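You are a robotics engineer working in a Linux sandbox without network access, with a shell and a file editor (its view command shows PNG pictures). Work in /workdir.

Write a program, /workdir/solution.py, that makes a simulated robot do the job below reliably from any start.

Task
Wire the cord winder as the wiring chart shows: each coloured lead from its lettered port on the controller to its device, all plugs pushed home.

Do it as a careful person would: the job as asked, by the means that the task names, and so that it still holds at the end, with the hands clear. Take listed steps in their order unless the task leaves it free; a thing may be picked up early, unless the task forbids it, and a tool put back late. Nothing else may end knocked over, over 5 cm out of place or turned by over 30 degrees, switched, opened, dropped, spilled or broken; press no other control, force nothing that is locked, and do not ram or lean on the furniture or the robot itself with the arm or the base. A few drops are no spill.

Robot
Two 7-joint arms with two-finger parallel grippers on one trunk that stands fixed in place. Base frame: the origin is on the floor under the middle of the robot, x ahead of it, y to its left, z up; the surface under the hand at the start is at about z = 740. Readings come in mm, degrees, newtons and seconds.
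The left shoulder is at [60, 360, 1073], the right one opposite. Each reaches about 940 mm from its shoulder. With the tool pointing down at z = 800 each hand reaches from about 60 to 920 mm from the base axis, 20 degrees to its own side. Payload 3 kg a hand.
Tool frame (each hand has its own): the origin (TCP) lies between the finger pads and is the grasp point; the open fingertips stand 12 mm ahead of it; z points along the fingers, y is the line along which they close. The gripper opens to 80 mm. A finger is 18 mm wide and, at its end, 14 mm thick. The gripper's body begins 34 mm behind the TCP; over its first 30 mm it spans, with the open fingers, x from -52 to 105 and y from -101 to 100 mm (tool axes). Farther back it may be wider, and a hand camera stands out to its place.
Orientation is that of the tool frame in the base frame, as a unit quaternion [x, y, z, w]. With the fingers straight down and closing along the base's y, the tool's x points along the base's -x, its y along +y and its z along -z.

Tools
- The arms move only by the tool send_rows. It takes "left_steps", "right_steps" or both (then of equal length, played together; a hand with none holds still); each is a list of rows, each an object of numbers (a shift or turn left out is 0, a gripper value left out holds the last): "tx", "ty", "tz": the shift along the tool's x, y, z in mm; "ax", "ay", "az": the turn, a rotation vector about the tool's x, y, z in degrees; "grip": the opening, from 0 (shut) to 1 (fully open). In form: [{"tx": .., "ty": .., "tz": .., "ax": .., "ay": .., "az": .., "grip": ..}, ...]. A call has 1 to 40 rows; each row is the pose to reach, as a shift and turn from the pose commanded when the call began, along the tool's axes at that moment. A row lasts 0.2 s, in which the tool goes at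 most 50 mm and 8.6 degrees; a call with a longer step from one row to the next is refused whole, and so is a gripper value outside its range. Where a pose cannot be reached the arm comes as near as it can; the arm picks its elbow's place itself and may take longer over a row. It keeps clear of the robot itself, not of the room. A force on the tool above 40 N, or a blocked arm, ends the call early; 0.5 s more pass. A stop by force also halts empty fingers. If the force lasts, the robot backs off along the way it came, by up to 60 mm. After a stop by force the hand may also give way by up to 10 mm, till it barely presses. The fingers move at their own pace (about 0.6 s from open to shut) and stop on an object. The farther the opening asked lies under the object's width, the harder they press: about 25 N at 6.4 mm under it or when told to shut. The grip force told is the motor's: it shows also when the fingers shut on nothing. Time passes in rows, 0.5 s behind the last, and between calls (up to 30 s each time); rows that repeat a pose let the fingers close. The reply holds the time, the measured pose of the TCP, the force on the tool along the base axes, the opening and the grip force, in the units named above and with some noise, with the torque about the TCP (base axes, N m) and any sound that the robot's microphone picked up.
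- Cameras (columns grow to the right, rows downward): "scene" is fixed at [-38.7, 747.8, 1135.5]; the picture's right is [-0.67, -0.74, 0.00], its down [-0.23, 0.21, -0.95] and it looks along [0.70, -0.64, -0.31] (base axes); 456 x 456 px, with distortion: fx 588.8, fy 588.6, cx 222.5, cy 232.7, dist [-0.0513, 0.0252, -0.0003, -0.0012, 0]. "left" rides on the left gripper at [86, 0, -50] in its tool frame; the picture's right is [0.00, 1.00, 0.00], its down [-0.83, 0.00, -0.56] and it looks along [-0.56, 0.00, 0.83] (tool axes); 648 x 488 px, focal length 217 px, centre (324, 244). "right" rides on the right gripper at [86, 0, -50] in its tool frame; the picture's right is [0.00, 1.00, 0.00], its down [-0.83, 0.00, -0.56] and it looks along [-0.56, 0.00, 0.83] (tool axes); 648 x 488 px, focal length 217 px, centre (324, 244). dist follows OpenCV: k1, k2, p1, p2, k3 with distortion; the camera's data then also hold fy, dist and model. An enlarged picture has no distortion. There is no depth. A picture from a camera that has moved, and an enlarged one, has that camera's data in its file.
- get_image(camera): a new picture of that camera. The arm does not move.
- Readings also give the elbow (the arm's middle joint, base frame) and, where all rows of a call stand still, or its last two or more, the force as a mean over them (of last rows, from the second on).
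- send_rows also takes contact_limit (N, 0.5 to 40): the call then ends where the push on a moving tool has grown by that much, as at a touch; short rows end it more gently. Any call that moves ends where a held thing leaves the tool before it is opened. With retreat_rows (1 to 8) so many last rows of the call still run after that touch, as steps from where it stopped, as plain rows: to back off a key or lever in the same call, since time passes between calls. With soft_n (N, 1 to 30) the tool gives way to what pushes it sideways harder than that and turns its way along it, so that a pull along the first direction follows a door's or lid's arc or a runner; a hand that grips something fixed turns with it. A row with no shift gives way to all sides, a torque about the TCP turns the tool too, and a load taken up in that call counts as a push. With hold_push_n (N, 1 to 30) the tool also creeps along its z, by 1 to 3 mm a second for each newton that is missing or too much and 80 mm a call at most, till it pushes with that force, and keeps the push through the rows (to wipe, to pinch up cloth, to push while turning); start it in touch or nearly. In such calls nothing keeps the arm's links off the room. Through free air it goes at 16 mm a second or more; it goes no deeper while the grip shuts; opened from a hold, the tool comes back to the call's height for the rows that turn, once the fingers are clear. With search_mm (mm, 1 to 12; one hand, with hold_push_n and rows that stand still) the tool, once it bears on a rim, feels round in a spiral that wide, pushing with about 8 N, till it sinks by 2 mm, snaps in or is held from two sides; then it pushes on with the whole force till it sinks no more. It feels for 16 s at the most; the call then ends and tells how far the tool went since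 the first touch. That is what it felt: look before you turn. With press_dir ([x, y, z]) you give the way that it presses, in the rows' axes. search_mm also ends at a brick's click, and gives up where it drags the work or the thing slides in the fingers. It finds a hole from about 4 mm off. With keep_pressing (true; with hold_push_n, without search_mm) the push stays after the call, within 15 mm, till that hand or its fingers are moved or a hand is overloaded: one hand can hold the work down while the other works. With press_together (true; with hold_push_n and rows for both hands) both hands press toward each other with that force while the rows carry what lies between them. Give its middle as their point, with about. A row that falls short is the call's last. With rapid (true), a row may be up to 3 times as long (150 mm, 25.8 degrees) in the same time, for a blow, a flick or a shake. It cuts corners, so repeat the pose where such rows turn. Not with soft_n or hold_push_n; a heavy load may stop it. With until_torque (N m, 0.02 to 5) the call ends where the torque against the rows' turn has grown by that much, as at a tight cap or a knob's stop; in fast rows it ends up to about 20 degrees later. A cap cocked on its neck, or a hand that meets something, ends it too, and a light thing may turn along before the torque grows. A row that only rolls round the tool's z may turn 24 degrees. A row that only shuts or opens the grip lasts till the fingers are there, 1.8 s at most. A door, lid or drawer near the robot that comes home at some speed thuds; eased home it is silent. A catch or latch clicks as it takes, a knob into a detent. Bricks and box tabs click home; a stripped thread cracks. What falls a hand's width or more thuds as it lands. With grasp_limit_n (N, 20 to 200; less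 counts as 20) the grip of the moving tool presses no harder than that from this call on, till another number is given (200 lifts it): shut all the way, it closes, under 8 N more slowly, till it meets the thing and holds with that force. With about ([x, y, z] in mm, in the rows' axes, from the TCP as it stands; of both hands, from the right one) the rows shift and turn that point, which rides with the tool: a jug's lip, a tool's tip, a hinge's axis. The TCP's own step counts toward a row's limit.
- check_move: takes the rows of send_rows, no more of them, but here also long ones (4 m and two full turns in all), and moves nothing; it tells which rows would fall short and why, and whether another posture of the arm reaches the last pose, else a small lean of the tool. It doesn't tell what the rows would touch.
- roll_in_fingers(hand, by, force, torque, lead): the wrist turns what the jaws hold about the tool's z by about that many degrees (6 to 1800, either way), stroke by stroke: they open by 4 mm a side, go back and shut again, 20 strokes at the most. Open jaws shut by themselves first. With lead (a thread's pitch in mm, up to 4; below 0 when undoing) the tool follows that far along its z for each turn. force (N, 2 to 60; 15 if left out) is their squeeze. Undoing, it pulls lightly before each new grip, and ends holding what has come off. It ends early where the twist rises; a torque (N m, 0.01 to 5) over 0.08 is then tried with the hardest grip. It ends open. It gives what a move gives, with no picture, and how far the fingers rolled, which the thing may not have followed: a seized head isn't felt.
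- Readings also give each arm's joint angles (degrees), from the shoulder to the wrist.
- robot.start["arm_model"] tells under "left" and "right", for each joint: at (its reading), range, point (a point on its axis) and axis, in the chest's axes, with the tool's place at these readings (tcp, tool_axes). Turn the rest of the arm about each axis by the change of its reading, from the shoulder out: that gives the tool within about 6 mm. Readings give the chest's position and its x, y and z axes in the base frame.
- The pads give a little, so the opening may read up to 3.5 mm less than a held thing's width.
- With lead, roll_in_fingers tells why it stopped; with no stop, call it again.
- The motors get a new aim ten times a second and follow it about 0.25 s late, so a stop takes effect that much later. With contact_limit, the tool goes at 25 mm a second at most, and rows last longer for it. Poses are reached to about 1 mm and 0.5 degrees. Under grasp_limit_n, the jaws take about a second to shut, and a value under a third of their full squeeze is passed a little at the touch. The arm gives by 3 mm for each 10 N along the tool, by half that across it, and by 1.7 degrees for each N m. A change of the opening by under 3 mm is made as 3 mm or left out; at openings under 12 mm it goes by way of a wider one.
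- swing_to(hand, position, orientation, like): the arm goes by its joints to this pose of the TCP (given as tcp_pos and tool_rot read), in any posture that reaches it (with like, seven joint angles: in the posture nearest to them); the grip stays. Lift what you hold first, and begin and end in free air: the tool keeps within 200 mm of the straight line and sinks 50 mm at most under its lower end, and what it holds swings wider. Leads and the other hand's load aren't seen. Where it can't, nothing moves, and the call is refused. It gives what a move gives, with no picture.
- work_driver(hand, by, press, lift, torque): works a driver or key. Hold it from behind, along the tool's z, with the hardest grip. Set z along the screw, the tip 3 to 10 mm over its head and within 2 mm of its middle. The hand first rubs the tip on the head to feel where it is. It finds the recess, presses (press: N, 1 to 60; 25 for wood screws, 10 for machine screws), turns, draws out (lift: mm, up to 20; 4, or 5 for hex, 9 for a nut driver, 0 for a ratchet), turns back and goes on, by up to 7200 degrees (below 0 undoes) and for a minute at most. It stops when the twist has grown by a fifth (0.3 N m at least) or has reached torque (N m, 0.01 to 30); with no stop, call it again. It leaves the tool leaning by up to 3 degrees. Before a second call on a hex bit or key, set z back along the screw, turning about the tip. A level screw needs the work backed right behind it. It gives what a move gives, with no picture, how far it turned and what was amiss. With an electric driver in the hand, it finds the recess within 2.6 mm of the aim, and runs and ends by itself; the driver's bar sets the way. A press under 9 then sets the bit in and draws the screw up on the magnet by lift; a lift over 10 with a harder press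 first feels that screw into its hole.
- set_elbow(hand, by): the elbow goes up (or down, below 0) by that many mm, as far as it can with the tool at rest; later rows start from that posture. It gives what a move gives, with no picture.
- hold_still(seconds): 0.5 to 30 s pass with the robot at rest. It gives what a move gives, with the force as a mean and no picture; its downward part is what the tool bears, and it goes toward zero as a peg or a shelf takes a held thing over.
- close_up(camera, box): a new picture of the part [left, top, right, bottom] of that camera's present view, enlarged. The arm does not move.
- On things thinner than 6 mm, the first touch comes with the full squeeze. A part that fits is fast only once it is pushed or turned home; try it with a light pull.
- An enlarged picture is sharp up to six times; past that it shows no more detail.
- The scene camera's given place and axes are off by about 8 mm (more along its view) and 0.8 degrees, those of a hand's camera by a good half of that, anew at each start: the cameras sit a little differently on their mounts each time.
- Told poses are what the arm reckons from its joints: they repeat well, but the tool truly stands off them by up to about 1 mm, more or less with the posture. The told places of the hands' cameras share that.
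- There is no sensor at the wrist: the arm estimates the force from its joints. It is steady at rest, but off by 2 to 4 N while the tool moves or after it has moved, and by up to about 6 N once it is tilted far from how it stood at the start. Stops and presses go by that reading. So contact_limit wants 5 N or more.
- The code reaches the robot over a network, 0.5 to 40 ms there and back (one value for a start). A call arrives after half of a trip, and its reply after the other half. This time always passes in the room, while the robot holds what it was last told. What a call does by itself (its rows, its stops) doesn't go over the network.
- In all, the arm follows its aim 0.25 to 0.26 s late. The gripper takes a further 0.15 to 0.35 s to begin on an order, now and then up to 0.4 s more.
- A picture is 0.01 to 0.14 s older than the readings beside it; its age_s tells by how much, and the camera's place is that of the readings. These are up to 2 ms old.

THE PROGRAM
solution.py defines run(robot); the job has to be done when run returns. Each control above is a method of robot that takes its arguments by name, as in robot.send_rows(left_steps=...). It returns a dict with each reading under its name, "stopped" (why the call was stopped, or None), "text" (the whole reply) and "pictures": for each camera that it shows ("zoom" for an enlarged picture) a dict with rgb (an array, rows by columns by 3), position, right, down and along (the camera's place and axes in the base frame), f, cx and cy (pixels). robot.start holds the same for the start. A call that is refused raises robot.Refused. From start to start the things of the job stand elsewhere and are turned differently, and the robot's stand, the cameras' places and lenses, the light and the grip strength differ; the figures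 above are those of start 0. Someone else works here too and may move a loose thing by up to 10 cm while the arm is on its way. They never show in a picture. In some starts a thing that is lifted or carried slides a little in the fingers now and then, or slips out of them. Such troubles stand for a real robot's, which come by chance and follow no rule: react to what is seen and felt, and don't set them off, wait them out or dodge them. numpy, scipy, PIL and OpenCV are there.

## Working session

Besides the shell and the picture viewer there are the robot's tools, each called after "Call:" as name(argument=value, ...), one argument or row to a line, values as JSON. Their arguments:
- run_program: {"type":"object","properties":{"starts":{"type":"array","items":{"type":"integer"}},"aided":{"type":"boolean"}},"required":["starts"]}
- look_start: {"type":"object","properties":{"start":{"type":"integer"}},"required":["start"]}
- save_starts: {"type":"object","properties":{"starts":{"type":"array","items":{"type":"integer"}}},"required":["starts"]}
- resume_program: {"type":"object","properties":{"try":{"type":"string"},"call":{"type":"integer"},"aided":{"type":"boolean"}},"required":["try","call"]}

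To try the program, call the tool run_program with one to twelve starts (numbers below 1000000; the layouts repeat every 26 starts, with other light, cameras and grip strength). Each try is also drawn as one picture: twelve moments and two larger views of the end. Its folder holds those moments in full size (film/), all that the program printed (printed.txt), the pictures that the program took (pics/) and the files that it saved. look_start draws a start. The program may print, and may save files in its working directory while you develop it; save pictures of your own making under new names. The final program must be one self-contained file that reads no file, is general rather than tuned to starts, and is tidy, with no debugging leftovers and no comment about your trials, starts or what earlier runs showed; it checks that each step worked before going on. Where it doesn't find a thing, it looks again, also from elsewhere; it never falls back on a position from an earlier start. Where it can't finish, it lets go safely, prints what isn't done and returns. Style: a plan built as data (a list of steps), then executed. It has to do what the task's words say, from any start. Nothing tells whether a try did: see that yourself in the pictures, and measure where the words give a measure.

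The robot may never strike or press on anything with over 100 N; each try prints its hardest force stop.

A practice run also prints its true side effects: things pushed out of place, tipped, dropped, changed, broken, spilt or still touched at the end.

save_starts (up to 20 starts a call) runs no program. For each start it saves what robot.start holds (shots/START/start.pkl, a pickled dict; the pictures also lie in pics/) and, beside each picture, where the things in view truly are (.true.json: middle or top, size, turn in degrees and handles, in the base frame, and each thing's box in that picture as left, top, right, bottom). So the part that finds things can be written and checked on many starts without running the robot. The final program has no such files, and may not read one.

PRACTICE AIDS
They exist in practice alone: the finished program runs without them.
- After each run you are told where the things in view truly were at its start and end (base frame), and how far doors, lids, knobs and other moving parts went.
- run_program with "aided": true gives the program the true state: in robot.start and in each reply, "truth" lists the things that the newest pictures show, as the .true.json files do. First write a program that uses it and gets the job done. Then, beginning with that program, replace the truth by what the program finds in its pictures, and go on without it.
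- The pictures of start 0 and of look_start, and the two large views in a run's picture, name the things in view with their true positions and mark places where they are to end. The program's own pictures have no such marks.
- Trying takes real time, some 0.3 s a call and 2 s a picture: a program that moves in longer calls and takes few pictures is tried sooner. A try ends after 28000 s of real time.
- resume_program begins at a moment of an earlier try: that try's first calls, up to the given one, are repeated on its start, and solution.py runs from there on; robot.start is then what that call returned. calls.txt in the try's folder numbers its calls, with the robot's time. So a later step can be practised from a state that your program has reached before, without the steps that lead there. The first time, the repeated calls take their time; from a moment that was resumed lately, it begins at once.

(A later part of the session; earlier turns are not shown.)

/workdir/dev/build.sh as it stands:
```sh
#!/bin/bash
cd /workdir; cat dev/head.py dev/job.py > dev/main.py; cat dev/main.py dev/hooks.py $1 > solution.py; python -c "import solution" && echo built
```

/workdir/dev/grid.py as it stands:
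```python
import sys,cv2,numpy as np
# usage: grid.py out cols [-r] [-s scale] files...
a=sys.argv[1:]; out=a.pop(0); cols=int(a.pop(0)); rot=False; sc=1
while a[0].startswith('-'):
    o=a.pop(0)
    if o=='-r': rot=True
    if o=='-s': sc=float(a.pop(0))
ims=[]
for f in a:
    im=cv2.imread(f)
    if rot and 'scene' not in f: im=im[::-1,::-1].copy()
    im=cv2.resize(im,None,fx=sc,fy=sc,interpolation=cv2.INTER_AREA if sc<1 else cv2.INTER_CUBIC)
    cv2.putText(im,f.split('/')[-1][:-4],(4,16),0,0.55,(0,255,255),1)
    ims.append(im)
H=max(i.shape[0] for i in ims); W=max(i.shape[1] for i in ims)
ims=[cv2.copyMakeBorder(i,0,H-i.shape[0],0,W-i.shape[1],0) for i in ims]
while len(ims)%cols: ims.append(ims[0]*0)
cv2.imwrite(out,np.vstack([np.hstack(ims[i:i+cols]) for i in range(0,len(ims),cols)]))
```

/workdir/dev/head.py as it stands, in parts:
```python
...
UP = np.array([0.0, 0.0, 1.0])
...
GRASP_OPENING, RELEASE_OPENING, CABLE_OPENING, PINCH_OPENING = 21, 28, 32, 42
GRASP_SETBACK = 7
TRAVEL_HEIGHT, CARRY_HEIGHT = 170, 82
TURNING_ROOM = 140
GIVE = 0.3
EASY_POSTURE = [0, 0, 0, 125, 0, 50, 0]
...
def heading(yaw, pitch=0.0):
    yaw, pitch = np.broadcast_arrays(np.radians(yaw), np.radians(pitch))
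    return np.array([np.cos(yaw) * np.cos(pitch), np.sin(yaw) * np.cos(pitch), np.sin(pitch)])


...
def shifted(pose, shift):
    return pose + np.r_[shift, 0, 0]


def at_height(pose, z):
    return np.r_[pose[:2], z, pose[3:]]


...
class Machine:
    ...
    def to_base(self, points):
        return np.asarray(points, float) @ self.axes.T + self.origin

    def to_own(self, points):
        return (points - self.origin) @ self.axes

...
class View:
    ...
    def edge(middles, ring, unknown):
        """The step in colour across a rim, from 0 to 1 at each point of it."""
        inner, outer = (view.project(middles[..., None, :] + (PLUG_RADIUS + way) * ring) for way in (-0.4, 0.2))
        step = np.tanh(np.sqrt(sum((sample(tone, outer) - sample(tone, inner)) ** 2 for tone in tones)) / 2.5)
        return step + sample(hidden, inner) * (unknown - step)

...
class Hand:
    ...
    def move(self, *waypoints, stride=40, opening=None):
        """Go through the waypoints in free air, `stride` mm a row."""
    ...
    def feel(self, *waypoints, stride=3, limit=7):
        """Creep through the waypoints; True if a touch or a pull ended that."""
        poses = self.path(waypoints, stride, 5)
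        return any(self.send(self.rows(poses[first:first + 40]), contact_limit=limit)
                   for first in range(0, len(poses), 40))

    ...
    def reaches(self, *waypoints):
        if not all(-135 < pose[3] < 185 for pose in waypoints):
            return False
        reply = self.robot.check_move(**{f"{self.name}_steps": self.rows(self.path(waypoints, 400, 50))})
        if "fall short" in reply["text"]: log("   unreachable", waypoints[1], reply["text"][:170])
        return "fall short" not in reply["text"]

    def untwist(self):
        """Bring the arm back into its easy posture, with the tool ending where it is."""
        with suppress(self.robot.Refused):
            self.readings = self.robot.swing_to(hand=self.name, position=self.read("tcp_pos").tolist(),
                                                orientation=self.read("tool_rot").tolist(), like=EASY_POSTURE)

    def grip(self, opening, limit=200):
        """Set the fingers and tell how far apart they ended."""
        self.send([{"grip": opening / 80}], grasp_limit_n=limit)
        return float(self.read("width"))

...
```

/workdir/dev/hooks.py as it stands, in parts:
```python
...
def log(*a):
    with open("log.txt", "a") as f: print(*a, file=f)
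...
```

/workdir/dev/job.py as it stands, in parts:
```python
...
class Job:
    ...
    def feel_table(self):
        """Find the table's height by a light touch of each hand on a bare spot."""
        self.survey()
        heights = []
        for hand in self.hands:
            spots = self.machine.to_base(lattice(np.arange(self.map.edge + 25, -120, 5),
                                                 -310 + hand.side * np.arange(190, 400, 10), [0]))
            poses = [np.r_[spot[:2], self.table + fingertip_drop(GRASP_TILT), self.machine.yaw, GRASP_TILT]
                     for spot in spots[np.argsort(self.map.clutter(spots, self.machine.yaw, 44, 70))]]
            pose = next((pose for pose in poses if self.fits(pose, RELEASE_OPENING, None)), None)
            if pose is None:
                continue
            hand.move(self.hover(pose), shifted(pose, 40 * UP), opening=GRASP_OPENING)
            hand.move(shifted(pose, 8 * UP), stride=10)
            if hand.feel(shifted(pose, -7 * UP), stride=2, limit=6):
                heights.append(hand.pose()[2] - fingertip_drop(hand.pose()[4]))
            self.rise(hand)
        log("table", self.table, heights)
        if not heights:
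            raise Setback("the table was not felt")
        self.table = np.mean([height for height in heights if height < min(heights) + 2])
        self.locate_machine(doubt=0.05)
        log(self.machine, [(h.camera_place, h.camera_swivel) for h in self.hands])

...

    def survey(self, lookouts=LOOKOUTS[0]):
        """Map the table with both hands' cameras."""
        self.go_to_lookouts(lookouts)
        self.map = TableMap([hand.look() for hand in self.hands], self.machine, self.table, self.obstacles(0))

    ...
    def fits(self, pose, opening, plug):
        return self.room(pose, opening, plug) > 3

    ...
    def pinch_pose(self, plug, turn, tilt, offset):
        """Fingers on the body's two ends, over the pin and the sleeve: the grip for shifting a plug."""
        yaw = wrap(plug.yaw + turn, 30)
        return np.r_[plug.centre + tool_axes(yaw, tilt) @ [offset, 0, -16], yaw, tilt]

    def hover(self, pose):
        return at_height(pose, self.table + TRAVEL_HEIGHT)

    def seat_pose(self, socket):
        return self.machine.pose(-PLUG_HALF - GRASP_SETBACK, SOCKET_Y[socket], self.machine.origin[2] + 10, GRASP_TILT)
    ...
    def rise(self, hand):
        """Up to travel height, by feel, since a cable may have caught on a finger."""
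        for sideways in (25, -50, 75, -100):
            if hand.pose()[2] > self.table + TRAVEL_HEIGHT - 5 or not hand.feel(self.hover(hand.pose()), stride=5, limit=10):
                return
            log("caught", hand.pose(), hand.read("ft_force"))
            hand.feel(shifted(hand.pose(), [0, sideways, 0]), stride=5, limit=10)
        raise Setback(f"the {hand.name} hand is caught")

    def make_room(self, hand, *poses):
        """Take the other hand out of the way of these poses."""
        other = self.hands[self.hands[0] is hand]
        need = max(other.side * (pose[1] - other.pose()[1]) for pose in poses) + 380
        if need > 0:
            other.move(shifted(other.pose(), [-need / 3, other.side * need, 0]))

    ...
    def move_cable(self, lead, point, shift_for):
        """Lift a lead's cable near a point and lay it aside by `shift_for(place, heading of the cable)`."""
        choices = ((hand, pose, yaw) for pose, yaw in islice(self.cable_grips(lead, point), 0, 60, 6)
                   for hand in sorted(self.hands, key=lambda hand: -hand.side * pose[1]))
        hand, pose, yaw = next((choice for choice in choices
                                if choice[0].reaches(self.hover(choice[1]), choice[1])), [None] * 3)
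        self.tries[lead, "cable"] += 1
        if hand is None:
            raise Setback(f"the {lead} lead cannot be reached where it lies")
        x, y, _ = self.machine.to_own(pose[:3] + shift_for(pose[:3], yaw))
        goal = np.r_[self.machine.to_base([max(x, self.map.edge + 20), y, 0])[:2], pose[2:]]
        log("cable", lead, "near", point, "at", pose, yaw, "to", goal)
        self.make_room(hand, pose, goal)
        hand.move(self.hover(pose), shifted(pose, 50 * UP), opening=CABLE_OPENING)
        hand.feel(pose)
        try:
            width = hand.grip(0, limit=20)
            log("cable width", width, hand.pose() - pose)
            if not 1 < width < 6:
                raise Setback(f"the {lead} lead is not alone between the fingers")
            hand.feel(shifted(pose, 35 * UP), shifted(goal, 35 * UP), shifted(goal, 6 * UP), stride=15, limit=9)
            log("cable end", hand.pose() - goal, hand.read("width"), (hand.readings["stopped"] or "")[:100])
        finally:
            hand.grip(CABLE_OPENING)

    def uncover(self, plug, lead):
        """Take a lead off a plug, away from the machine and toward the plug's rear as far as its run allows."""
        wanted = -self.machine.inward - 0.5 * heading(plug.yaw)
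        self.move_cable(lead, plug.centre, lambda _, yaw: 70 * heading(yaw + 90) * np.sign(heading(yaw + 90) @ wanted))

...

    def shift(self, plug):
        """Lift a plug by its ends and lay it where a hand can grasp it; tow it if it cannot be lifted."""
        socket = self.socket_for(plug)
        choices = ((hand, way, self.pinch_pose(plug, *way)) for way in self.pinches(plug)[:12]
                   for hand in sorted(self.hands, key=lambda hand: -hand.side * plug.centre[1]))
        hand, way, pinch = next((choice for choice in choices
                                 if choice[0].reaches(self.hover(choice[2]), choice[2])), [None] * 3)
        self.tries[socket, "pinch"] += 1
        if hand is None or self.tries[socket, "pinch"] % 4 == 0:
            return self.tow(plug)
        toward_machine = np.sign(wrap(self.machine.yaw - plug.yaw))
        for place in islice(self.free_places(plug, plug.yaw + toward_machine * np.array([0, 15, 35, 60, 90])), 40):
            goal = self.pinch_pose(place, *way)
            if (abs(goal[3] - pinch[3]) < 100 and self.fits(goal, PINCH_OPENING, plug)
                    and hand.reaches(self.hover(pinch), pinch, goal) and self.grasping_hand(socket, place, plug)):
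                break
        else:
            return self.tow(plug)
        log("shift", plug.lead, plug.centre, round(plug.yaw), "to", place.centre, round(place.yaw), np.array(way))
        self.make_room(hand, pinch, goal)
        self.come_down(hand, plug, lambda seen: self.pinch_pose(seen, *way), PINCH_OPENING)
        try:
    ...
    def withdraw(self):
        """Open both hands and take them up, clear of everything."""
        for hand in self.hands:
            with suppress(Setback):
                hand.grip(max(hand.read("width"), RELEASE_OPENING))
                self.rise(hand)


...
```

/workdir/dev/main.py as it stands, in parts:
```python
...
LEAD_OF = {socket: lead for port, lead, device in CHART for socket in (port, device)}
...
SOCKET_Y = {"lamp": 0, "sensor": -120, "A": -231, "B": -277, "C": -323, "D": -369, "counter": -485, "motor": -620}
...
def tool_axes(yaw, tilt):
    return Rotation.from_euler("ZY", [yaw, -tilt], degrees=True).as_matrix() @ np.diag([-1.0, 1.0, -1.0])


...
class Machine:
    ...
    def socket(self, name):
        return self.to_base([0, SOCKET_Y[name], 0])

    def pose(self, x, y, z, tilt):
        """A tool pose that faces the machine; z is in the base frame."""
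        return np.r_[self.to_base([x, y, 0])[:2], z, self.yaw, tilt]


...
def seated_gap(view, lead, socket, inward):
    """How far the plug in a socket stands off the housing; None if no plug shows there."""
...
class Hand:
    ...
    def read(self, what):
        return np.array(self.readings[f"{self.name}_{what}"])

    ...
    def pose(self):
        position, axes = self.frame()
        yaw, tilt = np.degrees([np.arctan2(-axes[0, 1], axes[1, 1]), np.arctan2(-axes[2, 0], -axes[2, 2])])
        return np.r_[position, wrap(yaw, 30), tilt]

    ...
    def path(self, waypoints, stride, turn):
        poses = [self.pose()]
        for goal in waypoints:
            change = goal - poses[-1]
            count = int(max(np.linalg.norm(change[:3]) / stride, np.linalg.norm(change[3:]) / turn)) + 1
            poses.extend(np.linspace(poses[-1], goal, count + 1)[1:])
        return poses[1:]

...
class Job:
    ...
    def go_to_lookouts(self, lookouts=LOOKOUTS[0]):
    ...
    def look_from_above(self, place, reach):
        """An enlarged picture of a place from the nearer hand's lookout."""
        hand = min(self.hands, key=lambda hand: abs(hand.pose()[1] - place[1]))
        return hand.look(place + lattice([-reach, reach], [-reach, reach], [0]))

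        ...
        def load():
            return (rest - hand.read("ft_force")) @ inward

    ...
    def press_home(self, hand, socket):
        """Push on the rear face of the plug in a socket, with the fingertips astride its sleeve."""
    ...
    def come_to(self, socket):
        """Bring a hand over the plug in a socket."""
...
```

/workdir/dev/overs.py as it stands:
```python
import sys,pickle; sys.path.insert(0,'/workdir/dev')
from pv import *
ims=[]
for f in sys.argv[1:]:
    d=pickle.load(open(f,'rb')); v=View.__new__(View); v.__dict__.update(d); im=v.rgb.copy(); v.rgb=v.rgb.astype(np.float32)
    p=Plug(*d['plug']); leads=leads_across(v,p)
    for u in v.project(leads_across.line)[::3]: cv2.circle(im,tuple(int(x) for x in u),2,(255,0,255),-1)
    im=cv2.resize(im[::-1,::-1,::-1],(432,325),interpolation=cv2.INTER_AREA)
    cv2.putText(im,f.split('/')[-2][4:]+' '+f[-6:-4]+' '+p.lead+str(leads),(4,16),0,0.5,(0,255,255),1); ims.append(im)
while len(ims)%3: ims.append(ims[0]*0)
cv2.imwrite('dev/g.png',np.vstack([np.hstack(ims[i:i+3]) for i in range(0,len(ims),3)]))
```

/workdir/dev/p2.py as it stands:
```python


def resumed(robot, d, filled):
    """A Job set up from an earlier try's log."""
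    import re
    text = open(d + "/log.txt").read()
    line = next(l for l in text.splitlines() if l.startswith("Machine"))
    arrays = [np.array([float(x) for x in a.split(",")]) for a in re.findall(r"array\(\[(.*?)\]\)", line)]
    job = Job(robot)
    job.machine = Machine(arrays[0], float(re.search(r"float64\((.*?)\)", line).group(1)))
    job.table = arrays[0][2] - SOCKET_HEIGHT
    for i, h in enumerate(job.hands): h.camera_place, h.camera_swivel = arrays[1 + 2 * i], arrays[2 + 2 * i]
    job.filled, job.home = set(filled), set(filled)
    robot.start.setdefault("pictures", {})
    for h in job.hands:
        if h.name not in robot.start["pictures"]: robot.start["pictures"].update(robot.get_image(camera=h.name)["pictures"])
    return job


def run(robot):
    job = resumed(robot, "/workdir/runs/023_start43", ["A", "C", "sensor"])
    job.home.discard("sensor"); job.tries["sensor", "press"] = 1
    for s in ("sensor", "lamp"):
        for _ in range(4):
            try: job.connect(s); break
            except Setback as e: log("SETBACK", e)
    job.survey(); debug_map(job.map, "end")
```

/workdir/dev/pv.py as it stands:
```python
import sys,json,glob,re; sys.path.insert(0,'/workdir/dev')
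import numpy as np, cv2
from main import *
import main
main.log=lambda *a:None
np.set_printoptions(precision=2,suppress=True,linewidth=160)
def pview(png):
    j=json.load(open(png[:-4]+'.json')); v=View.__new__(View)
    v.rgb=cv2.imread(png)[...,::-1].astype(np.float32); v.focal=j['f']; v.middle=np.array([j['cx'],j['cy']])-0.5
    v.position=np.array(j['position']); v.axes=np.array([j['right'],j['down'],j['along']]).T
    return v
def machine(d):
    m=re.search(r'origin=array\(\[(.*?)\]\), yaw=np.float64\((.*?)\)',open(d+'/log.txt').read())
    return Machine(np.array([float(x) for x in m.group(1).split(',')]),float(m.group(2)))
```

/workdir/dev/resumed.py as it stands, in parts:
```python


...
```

View /workdir/dev/g.png

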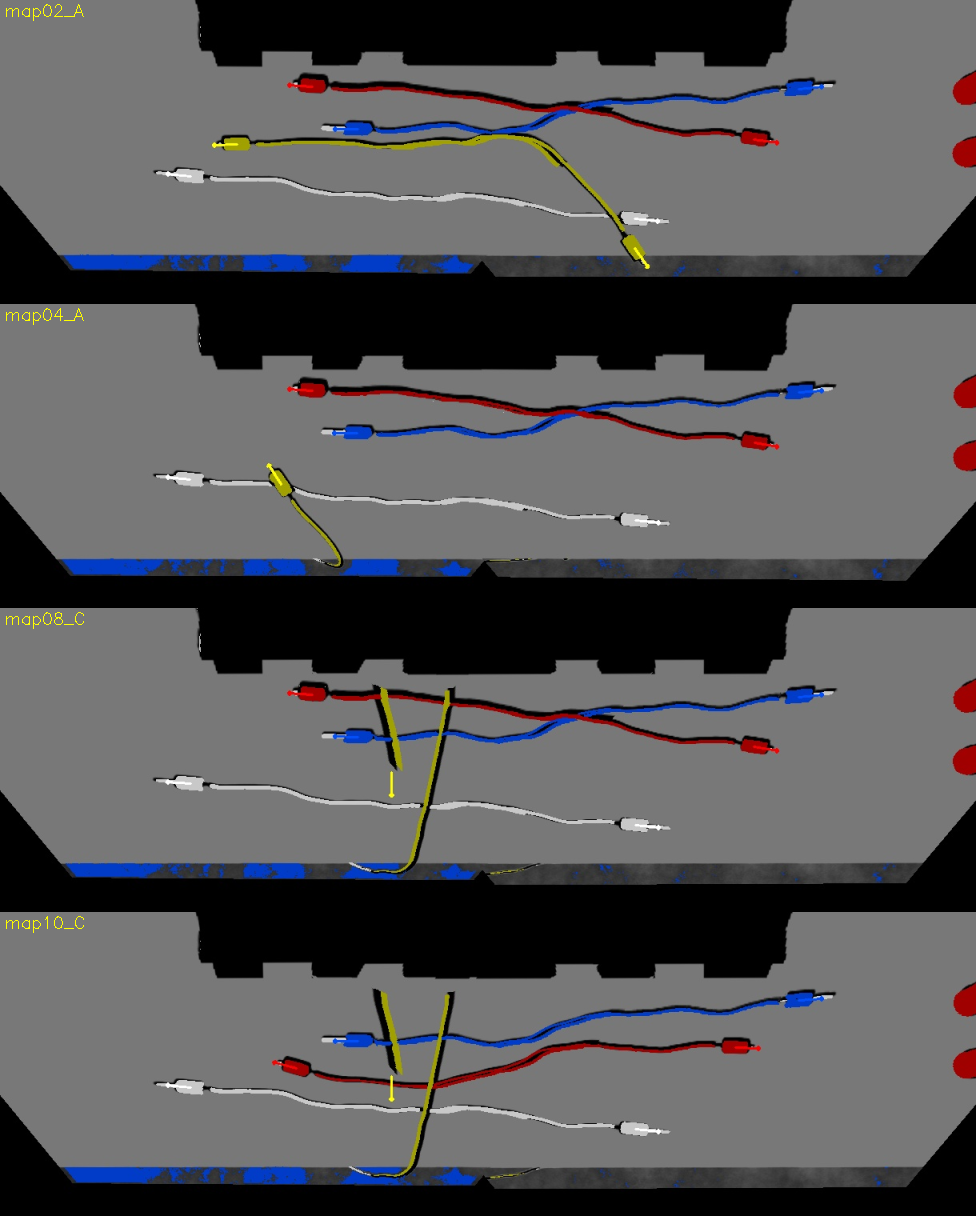

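```bash
cd /workdir && grep -B7 -A1 SETBACK runs/031_start104/log.txt | grep -v drive | cut -c1-190 | head -24; echo; grep -E -B1 -A2 "^cable yel|^cable wh|^cable bl|^cable red" runs/031_start106/log.txt | cut -c1-170; echo; head -5 runs/031_start107/log.txt | cut -c1-200; grep -h -E "^untwist" runs/031_*/log.txt | wc -l; grep -c "^cable width" runs/031_*/log.txt | tr '\n' ' '; grep -E "^gap|^press|^pushed" runs/031_start110/log.txt | tr '\n' ';'
```

```text
pushed True True
short [652.7 272.4 829.2   0.4  27.5] [576.  349.7 940.2  -0.    0. ] [-160.6  -29.8  163.4  129.4  -38.9   -7.1   46.9]
SETBACK connect counter the left arm falls short
short [647.6 276.  834.4   0.3  28.1] [576.  349.7 940.2  -0.    0. ] [-163.2  -29.1  163.1  127.1  -60.    -6.9   65.6]
SETBACK connect counter the left arm falls short
short [643.9 279.8 853.5   0.5  28.8] [576.  349.7 940.2  -0.    0. ] [-164.7  -25.6  164.4  129.4  -58.4   -6.    62.8]
SETBACK connect counter the left arm falls short
untwist left [-142.    -6.7  143.1  133.     6.3   41.9   -3.3]

== B blue [560.  149.1 747.8] 86 0.97 1.0 left of 5 t 301.4 ['yellow'] [] j3 [13.0, -17.0]
cable yellow near [560.  149.1 747.8] at [572.7 197.1 755.2  45.   15. ] 45 to [523.2 246.6 755.2  45.   15. ]
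cable width 0.0 [-0.2 -0.8  0.5 -0.   0.3]
SETBACK connect B the yellow lead is not alone between the fingers
--
== B blue [559.6 149.4 747.8] 86 0.97 1.0 left of 5 t 322.0 ['yellow'] [] j3 [13.0, -17.0]
cable yellow near [559.6 149.4 747.8] at [576.7 200.1 755.2  45.   15. ] 45 to [527.2 249.6 755.2  45.   15. ]
cable width 1.0 [ 1.2  0.3 -0.4  0.5  0.2]
SETBACK connect B the yellow lead is not alone between the fingers

short [ 474.4 -330.   766.1    0.    24.4] [ 473.4 -330.2  762.4    0.    25. ] [ 11.8  28.9  -6.4 159.6  -0.5 -32.6   7.4]
SETBACK feel_table the right arm falls short
table 739.4945570391698 [np.float64(739.2338852288764), np.float64(739.9452493851368)]
Machine(origin=array([687.2, 239.9, 779.6]), yaw=np.float64(0.03046283120753886)) [(array([ 77.8,   0.6, -44.7]), array([ 0. , -0.1, -0.3])), (array([ 90.9,   8.1, -52.4]), array([ 0.2, -0. ,  0.3]))]
untwist left [-55.9  33.6  76.3 125.8 -41.8  53.4  45.5]
4
runs/031_start103/log.txt:0 runs/031_start104/log.txt:0 runs/031_start105/log.txt:0 runs/031_start106/log.txt:2 runs/031_start107/log.txt:0 runs/031_start108/log.txt:0 runs/031_start109/log.txt:0 runs/031_start110/log.txt:0 runs/031_start111/log.txt:0 runs/031_start112/log.txt:0 runs/031_start113/log.txt:8 runs/031_start69/log.txt:0 pushed True True;pushed True True;pushed True True;pushed True True;pushed True True;pushed True True;pushed True True;pushed True True;gap yellow 1.0 1.45;gap red 0.0 1.49;gap blue 0.0 1.49;gap white -0.5 1.49;gap white 0.0 1.63;gap yellow 1.0 1.33;gap blue 0.5 1.42;gap red 0.5 1.48;
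```

```bash
cd /workdir && grep -h "^==" runs/031_*/log.txt | sed 's/.*j3 //' | tr -d '[],' | tr ' ' '\n' | python -c "
import sys,numpy as np
a=abs(np.array([float(x) for x in sys.stdin.read().split()])); print(np.histogram(a,[0,10,20,30,45,60,80])[0])"; grep "^==" runs/031_start104/log.txt | sed 's/\[\].*j3//' | cut -c1-110; grep -A22 "^aim lamp" runs/031_start110/log.txt | cut -c1-110; z=$(ls runs/031_start110/pics/*zoom.png | tail -3 | head -1);  python dev/overs.py $(ls runs/031_start106/over*.pkl | sed -n 7,8p); cp dev/g.png dev/g1.png; python dev/grid.py dev/g2.png 3 -r -s 0.6667 $(ls runs/031_start110/pics/*zoom.png | tail -8 | sed -n '1p;6p;5p'); python -c "
import cv2,numpy as np
a=cv2.imread('dev/g1.png');b=cv2.imread('dev/g2.png');w=min(a.shape[1],b.shape[1]);cv2.imwrite('dev/g.png',np.vstack([a[:,:w],b[:,:w]]))"
```

```text
[80 99 55 38 13 31]
== A yellow [ 655.6 -226.9  747.7] -81 0.98 1.7 None of 8 t 56.2  [19.0, 20.0]
== A yellow [ 568.5 -247.2  747.7] -81 0.98 1.7 right of 8 t 84.6  [19.0, 14.0]
== C red [627.3 416.8 747.7] 90 0.99 1.7 None of 7 t 149.2  [17.0, -14.0]
== C red [568.5 459.5 747.7] 80 0.93 1.7 left of 7 t 178.3  [41.0, -14.0]
== B blue [551.2 372.  747.7] 89 0.99 1.6 left of 6 t 242.8  [4.0, -12.0]
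== D white [ 490.6 -125.2  747.7] -90 0.91 0.9 right of 5 t 305.8  [-4.0, -12.0]
== lamp yellow [555.5 281.5 747.7] 104 0.95 1.5 left of 4 t 364.9  [-3.0, -30.0]
== sensor white [493.9 426.  747.7] 91 0.92 1.0 left of 5 t 410.4  [40.0, -30.0]
== motor red [631.1 -47.9 747.7] -74 0.95 1.3 None of 4 t 486.1  [2.0, -30.0]
== motor red [502.7 -93.6 747.7] -94 0.94 1.2 right of 3 t 516.3  [2.0, -40.0]
== counter blue [ 555.8 -176.4  747.7] -92 0.99 1.6 right of 3 t 562.7  [2.0, -12.0]
aim lamp rear [-0.2  0.1 -1.3] pitch 2.25 clarity 0.90 0.63 holes [array([ 0. , -0.1, -1.2])]
enter depth 2.9 [-7.1 -0.1  0.5  0.   0. ] [-5.8  1.3  0.6] 
   drive 8.3 [-6.  -0.   0.4] [-8.3  1.1  1.3] False 
   drive 7.6 [-4.5 -0.1  0.1] [-7.6  1.2  3.4] False 
   drive 7.7 [-2.8 -0.   0.2] [-7.7  1.   3.5] True 
   drive 8.6 [-1.8 -0.   0.2] [-8.6  0.4  3.7] True 
   drive 12.6 [-1.8 -0.   0.3] [-12.6   0.4   4.7] True 
   drive 20.4 [-1.7 -0.   0.3] [-20.4   1.1   7.9] True 
   drive 8.0 [-1.8 -0.   0.2] [-8.   1.   4.7] True 
   drive 1.0 [-1.9 -0.   0.1] [-1.   0.5  3.4] True 
pushed True True
   option counter 0.0 {} []
== counter blue [ 673.7 -335.1  747.2] -83 0.99 1.7 right of 2 t 446.3 [] [] j3 [32.0, -2.0]
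   cables beside 0.000 at ends 0.074
down right blue seen [ 672.8 -336.7  747.2] -83 0.76 1.2 crowded False touched False [ 0.4  0.2 -0.6 -0.2 -0.2
grasp width 13.5 43.7
aim counter rear [-1.1 -0.1 -0.7] pitch 0.5 clarity 0.88 0.43 holes [array([ 0. , -0.3, -1. ])]
enter depth 4.9 [-25.1   0.2   0.3   0.   -0.1] [-0.3 -0.3  0.4] 
   drive 1.9 [-23.    0.1  -0.4] [-1.9  0.4  2.5] False 
   drive 1.3 [-21.4  -0.2  -0.4] [-1.3  1.9  0.9] False 
   drive 6.1 [-19.7  -0.1  -0.2] [-6.1  0.8  0.3] False 
   drive 6.2 [-18.2  -0.    0. ] [-6.2  1.1 -1.3] False 
   drive 5.0 [-16.1  -0.2  -0.2] [-5.   1.9  0.4] False 
```

View /workdir/dev/g.png

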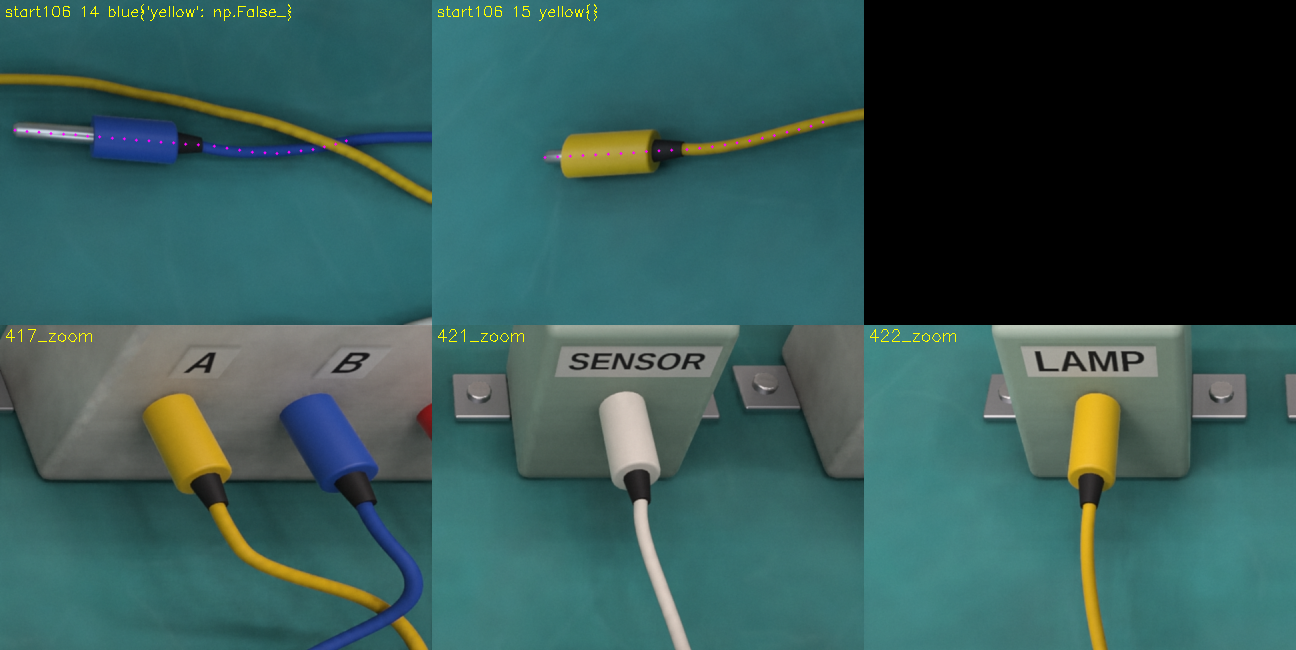

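```bash
cd /workdir && tail -2 runs/031_start110/calls.txt; cp dev/resumed.py dev/p2.py; cat >> dev/p2.py <<'E'


def run(robot):
    job = resumed(robot, "/workdir/runs/031_start110", list(SOCKET_Y))
    for h in job.hands:
        print(h.read("joint angles"), h.read("elbow"), h.readings["time"])
        h.readings = robot.set_elbow(hand=h.name, by=100)
        print(h.read("joint angles"), h.read("elbow"), h.readings["time"], h.readings["text"].splitlines()[-3][:150])
    job.press_home(job.come_to("lamp"), "lamp")
    job.go_to_lookouts()
    for s in ("lamp",):
        place = job.machine.socket(s)
        seated_gap(job.look_from_above(place - 30 * job.machine.inward, 40), LEAD_OF[s], place, job.machine.inward)
    print(open("log.txt").read())
E
dev/build.sh dev/p2.py
```

```text
381 576.9 s send_rows
382 577.6 s send_rows
built
```

Call:
resume_program(
  try="runs/031_start110",
  call=382,
)

```text
start 110: the program ran to its end; ended at 611 s after 32 calls; force stops 0; side effects: none; picture: runs/032_start110/film.png
truly, at the start (base frame, mm): red lead middle [747.0, -91.0, 743.0]; red plug middle [752.0, 187.0, 747.0], turned -1.0 degrees; red plug middle [741.0, -369.0, 747.0], turned 178.0 degrees; blue lead middle [621.0, -70.0, 743.0]; blue plug middle [578.0, 214.0, 747.0], turned 10.0 degrees; blue plug middle [662.0, -355.0, 747.0], turned 11.0 degrees; yellow lead middle [734.0, 126.0, 743.0]; yellow plug middle [781.0, 400.0, 747.0], turned -2.0 degrees; yellow plug middle [688.0, -148.0, 747.0], turned -8.0 degrees; white lead middle [620.0, 75.0, 744.0]; white plug middle [627.0, 362.0, 747.0], turned 0.0 degrees; white plug middle [615.0, -211.0, 747.0], turned -172.0 degrees
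truly, at the end (base frame, mm): red lead middle [690.0, -131.0, 759.0]; red plug middle [772.0, -33.0, 780.0], turned -94.0 degrees; red plug middle [772.0, -330.0, 780.0], turned -87.0 degrees; blue lead middle [655.0, -66.0, 758.0]; blue plug middle [782.0, 13.0, 780.0], turned -92.0 degrees; blue plug middle [782.0, -195.0, 780.0], turned 90.0 degrees; yellow lead middle [668.0, 137.0, 757.0]; yellow plug middle [771.0, 290.0, 779.0], turned -90.0 degrees; yellow plug middle [772.0, 58.0, 780.0], turned -92.0 degrees; white lead middle [639.0, 49.0, 757.0]; white plug middle [782.0, 170.0, 780.0], turned -90.0 degrees; white plug middle [782.0, -79.0, 780.0], turned -91.0 degrees; red bobbin middle [677.0, -629.0, 766.0], turned -90.0 degrees; red bobbin middle [757.0, -629.0, 766.0], turned -90.0 degrees; wiring chart middle [1036.0, 119.0, 873.0], turned -84.0 degrees; white bobbin middle [757.0, -697.0, 766.0], turned -90.0 degrees
[-19.2  24.9  31.9 109.2 -16.9  50.3  21.1] [ 259.9  384.  1329.9] 577.6
[ -3.6  22.1  14.8 109.6  -7.4  48.9  15. ] [ 253.9  351.2 1336.1] 578.8 right_elbow: [257.2, -413.9, 1327.1]
[-30.5  26.6  40.2 110.2 -22.2  50.7  20.7] [ 257.2 -413.9 1327.1] 577.6
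[-23.6  24.3  32.5 110.5 -17.2  49.6  17.5] [ 255.  -397.  1332.1] 579.8 right hand out of reach, approached as far as the arm can: row 1
   unreachable [765.1 290.6 789.7   0.1  25. ] right hand would fall short: row 2, 3 (row 2: the arm would meet the other arm; short by 181.0 mm and 7.0 degrees; no clear posture reaches the last pose from here)
   drive 1.1 [-10.1   0.1  -0.1] [-1.1  0.4 -0.1] False 
   drive 1.8 [-7.2 -0.4  0.1] [-1.8  0.2 -0.3] False 
   drive 1.8 [-4.3  0.2 -0.1] [-1.8  0.2 -1.4] False 
   drive 0.7 [-2.4  0.1 -0. ] [-0.7  0.3 -1.4] False 
   drive 3.8 [-1.   0.3 -0. ] [-3.8  0.6 -0.6] False 
   drive 11.3 [-0.8  0.2 -0. ] [-11.3   0.4   1.1] False 
   drive 16.1 [-0.7 -0.   0.1] [-16.1   2.1   0.8] False 
   drive 21.4 [-0.6 -0.1  0.1] [-21.4   2.2   3.1] False 
   drive 26.1 [-0.6 -0.1  0.1] [-26.1   2.2   4.4] False 
   drive 30.3 [-0.5 -0.1  0.1] [-30.3   2.1   5.5] False 
   drive 34.4 [-0.5 -0.1 -0. ] [-34.4   2.1   6.6] False 
   drive 23.4 [-0.6 -0.  -0. ] [-23.4   1.4   3.6] False 
   drive 11.5 [-0.8  0.2 -0. ] [-11.5   0.7  -0.4] False 
   drive 1.3 [-1.1  0.2  0.7] [-1.3  0.5 -1.7] False 
press False gap 1.1 [-0.2 -0.7]
gap yellow -0.5 1.49
```

```bash
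cd /workdir && ls shots | head -3 && cat > dev/fk.py <<'E'
import pickle,glob,sys,numpy as np
sys.path.insert(0,'dev')
from main import tool_axes
from scipy.spatial.transform import Rotation as R
from scipy.optimize import least_squares
np.set_printoptions(precision=0,suppress=True,linewidth=160)
M=pickle.load(open(sorted(glob.glob('shots/*/start.pkl'))[0],'rb'))['arm_model']
def fk(side,q):
    m=M[side]; p=np.array(m['tcp'],float); A=np.array(m['tool_axes'],float).T
    for i in range(6,-1,-1):
        r=R.from_rotvec(np.array(m['axis'][i])*(q[i]-m['at'][i]),degrees=True).as_matrix(); o=np.array(m['point'][i])
        p=o+r@(p-o); A=r@A
    return p+[0,0,1073],A
def ik(side,pose):
    def f(x):
        p,A=fk(side,np.r_[x[:2],0,x[2:]]); return np.r_[p-pose[:3],5*R.from_matrix(A.T@tool_axes(*pose[3:])).as_rotvec(degrees=True)]
    x=least_squares(f,[0,10,125,0,50,-pose[3]]).x; return np.r_[x[:2],0,x[2:]]
if __name__=='__main__':
    for yaw,tilt in ((0,0),(0,25),(90,25),(0,15)):
        print('yaw',yaw,'tilt',tilt,' j2 for x=470,500,540,576,620 (rows: height 200,170,140,110,82)')
        for h in (200,170,140,110,82): print(h,np.array([ik('left',np.array([x,360,740+h,yaw,tilt]))[1] for x in (470,500,540,576,620)]))
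    a=np.array([-160.6,-29.8,163.4,129.4,-38.9,-7.1,46.9]); b=ik('left',np.array([540,350,1000,0,0]))
    for t in np.linspace(0,1,9): print(fk('left',a+(b-a)*t)[0],end=' ')
E
python dev/fk.py
```

```text
0
1
10
yaw 0 tilt 0  j2 for x=470,500,540,576,620 (rows: height 200,170,140,110,82)
200 [-11.  -6.   0.   5.  12.]
170 [-7. -2.  4.  9. 15.]
140 [-2.  2.  8. 13. 18.]
110 [ 4.  7. 12. 17. 22.]
82 [ 9. 12. 17. 21. 26.]
yaw 0 tilt 25  j2 for x=470,500,540,576,620 (rows: height 200,170,140,110,82)
200 [-15. -10.  -4.   2.   7.]
170 [-8. -3.  2.  6. 12.]
140 [-0.  3.  8. 12. 16.]
110 [ 8. 10. 14. 17. 21.]
82 [15. 17. 20. 22. 26.]
yaw 90 tilt 25  j2 for x=470,500,540,576,620 (rows: height 200,170,140,110,82)
200 [-8. -4.  2.  8. 14.]
170 [-4.  0.  6. 11. 17.]
140 [ 1.  5. 10. 15. 20.]
110 [ 6. 10. 14. 19. 24.]
82 [11. 14. 18. 22. 28.]
yaw 0 tilt 15  j2 for x=470,500,540,576,620 (rows: height 200,170,140,110,82)
200 [-15. -10.  -4.   2.   8.]
170 [-9. -5.  1.  6. 12.]
140 [-3.  1.  6. 10. 16.]
110 [ 4.  7. 11. 15. 20.]
82 [10. 13. 17. 20. 24.]
[652. 273. 829.] [664. 304. 877.] [671. 323. 947.] [ 665.  334. 1016.] [ 648.  344. 1065.] [ 626.  353. 1084.] [ 601.  359. 1074.] [ 573.  358. 1042.] [ 540.  350. 1000.] 
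```

```bash
cd /workdir && cat > /tmp/t.py <<'E'
import sys; sys.path.insert(0,'dev')
from fk import *
def ik3(side,pose,j3):
    x=np.delete(ik(side,pose),2)
    for j in np.linspace(0,j3,12):
        def f(x):
            p,A=fk(side,np.r_[x[:2],j,x[2:]]); return np.r_[p-pose[:3],5*R.from_matrix(A.T@tool_axes(*pose[3:])).as_rotvec(degrees=True)]
        r=least_squares(f,x); x=r.x
    return np.r_[x[:2],j3,x[2:]],r.cost
for start,goal in (([576,200,940,0,0],)*2,([676,200,940,0,0],)*2,([750,10,910,0,25],[676,200,940,0,0]),([650,390,910,0,25],[576,350,940,0,0])):
    for j3 in (50,75,-75):
        for flip in (0,1):
            a,c=ik3('left',np.array(start,float),j3 if not flip else j3*0.4)
            if flip: a=a+[180*np.sign(j3),0,-180*np.sign(j3),0,0,0,0]; a[1]*=-1
            b=ik('left',np.array(goal,float)); P=np.array([fk('left',a+(b-a)*t)[0] for t in np.linspace(0,1,21)])
            print(start[:2],a[:3],'%.0f'%c,'min',P.min(0),'max',P.max(0))
E
python /tmp/t.py
```

```text
[576, 200] [-32.  14.  50.] 0 min [572. 200. 927.] max [576. 201. 940.]
[576, 200] [ 177.   -9. -160.] 0 min [576. 196. 940.] max [ 590.  202. 1026.]
[576, 200] [-55.  32.  75.] 0 min [549. 195. 874.] max [576. 204. 940.]
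[576, 200] [ 167.  -10. -150.] 0 min [576. 197. 940.] max [ 590.  202. 1028.]
[576, 200] [ 89.  32. -75.] 0 min [554. 200. 874.] max [576. 218. 940.]
[576, 200] [-133.  -10.  150.] 0 min [576. 192. 940.] max [ 589.  200. 1028.]
[676, 200] [-29.  34.  50.] 0 min [664. 196. 909.] max [676. 200. 940.]
[676, 200] [ 176.  -25. -160.] 0 min [676. 186. 940.] max [ 692.  215. 1205.]
[676, 200] [-45.  56.  75.] 0 min [624. 171. 842.] max [676. 200. 940.]
[676, 200] [ 167.  -27. -150.] 0 min [676. 187. 940.] max [ 693.  219. 1209.]
[676, 200] [ 74.  56. -75.] 0 min [642. 200. 842.] max [676. 249. 940.]
[676, 200] [-138.  -27.  150.] 0 min [672. 177. 940.] max [ 691.  208. 1209.]
[750, 10] [-8. 55. 50.] 0 min [676.  10. 877.] max [750. 200. 940.]
[750, 10] [ 192.  -44. -160.] 0 min [676.  10. 910.] max [ 781.  200. 1343.]
[750, 10] [-19.  74.  75.] 0 min [644.   0. 816.] max [750. 200. 940.]
[750, 10] [ 184.  -46. -150.] 0 min [676.  10. 910.] max [ 783.  200. 1355.]
[750, 10] [ 78.  76. -75.] 0 min [676.  10. 808.] max [753. 200. 940.]
[750, 10] [-127.  -46.  150.] 0 min [670. -20. 910.] max [ 750.  200. 1355.]
[650, 390] [-58.  27.  50.] 0 min [576. 350. 887.] max [650. 394. 940.]
[650, 390] [ 154.  -17. -160.] 0 min [576. 350. 910.] max [ 654.  390. 1037.]
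[650, 390] [-78.  52.  75.] 0 min [556. 350. 801.] max [650. 390. 940.]
[650, 390] [ 142.  -19. -150.] 0 min [576. 350. 910.] max [ 657.  396. 1048.]
[650, 390] [ 72.  51. -75.] 0 min [556. 345. 805.] max [650. 401. 940.]
[650, 390] [-148.  -19.  150.] 0 min [576. 339. 910.] max [ 659.  390. 1051.]
```

```bash
cd /workdir && python - <<'E'
h=open('dev/head.py').read(); j=open('dev/job.py').read()
def rep(s,a,b):
    assert s.count(a)==1,(s.count(a),a); return s.replace(a,b)
h=rep(h,"TURNING_ROOM = 140\n","TURNING_ROOM, MID_STRIP = 140, 165\n")
a=h.index("    def untwist"); b=h.index("    def grip(")
h=h[:a]+'''    def untwist(self, pose, most):
        """Swing to a pose in the easy posture if the upper arm is rolled by more than `most`."""
        if abs(self.read("joint angles")[2]) > most:
            log("untwist", self.name, self.read("joint angles"))
            orientation = Rotation.from_matrix(tool_axes(*pose[3:])).as_quat()
            with suppress(self.robot.Refused):
                self.readings = self.robot.swing_to(hand=self.name, position=pose[:3].tolist(),
                                                    orientation=orientation.tolist(), like=EASY_POSTURE)
            log("   untwisted", self.read("joint angles"), self.pose() - pose)

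'''+h[b:]
a=j.index("                self.rise(hand)\n                hand.move(goals[hand], opening=80)"); b=j.index("    def survey")
j=j[:a]+'''                self.rise(hand)
                hand.untwist(goals[hand], 120)
                hand.move(goals[hand], opening=80)
                hand.untwist(goals[hand], 45)

'''+j[b:]
j=rep(j,'''    def hover(self, pose):
        return at_height(pose, self.table + TRAVEL_HEIGHT)
''','''    def hover(self, pose):
        """Over the housings near them; lower near the robot, where a high hand would make the shoulder flip."""
        return at_height(pose, self.table + np.interp(self.machine.to_own(pose[:3])[0], [-170, -110], HOVER_HEIGHTS))
''')
h=rep(h,"TRAVEL_HEIGHT, CARRY_HEIGHT = 170, 82","HOVER_HEIGHTS, CARRY_HEIGHT = (115, 170), 82")
j=rep(j,'''            if hand.pose()[2] > self.table + TRAVEL_HEIGHT - 5 or not hand.feel(self.hover(hand.pose()), stride=5, limit=10):
''','''            hover = self.hover(hand.pose())
            if hand.pose()[2] > hover[2] - 5 or not hand.feel(hover, stride=5, limit=10):
''')
j=rep(j,'"""Up to travel height, by feel','"""Up to hovering height, by feel')
j=rep(j,'''                hand.grip(max(hand.read("width"), RELEASE_OPENING))
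                self.rise(hand)''','''                hand.grip(max(hand.read("width"), RELEASE_OPENING))
                if self.machine:
                    self.rise(hand)''')
j=rep(j,'''            other.move(shifted(other.pose(), [-need / 3, other.side * need, 0]))''',
'''            other.move(shifted(other.pose(), [-np.clip(other.pose()[0] - 575, 0, need / 3), other.side * need, 0]))''')
j=rep(j,'''            pose = next((pose for pose in poses if self.fits(pose, RELEASE_OPENING, None)), None)
''','''            poses = islice((pose for pose in poses if self.fits(pose, RELEASE_OPENING, None)), 0, 100, 5)
            pose = next((pose for pose in poses if hand.reaches(self.hover(pose), shifted(pose, -10 * UP))), None)
''')
j=rep(j,'''        x, y, _ = self.machine.to_own(pose[:3] + shift_for(pose[:3], yaw))
        goal = np.r_[self.machine.to_base([max(x, self.map.edge + 20), y, 0])[:2], pose[2:]]
''','''        x, y, _ = self.machine.to_own(pose[:3] + shift_for(pose[:3], yaw))
        goal = np.r_[self.machine.to_base([np.clip(x, self.map.edge + 45, -110), y, 0])[:2], pose[2:]]
''')
j=rep(j,"            if not 1 < width < 6:","            if width > 6:")
a=j.index("    def uncover"); b=j.index("    def shift(")
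j=j[:a]+'''    def off_middle(self, place):
        """How far a place lies ahead of the middle of the free strip between the machine and the table's edge."""
        return self.machine.to_own(place)[0] + MID_STRIP

    def uncover(self, plug, lead):
        """Take a lead off a plug, to the side that has more room and lies toward the plug's rear."""
        def aside(place, yaw):
            return min((70 * heading(yaw + turn) for turn in (90, -90)),
                       key=lambda shift: abs(self.off_middle(place + shift)) + 0.3 * shift @ heading(plug.yaw))

        self.move_cable(lead, plug.centre, aside)

    def tow(self, plug):
        """Draw a plug by its cable toward the middle of the free strip."""
        def pull(place, _):
            along = (place - plug.centre) / np.linalg.norm(place - plug.centre)
            return 45 * along - np.clip(self.off_middle(plug.centre), -90, 90) * self.machine.inward

        self.move_cable(plug.lead, plug.centre - 40 * heading(plug.yaw), pull)

'''+j[b:]
j=rep(j,'''        if hand is None or self.tries[socket, "pinch"] % 4 == 0:
''','''        on_the_brink = self.machine.to_own(plug.centre)[0] < self.map.edge + 20
        if hand is None or self.tries[socket, "pinch"] % 4 in ((1, 2) if on_the_brink else (0,)):
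''')
j=rep(j,"            goal = self.pinch_pose(place, *way)\n","            goal = self.pinch_pose(place, way[0], min(way[1], 15), way[2])\n")
open('dev/head.py','w').write(h); open('dev/job.py','w').write(j)
E
grep -n TRAVEL_HEIGHT dev/head.py dev/job.py; dev/build.sh
```

```text
built
```

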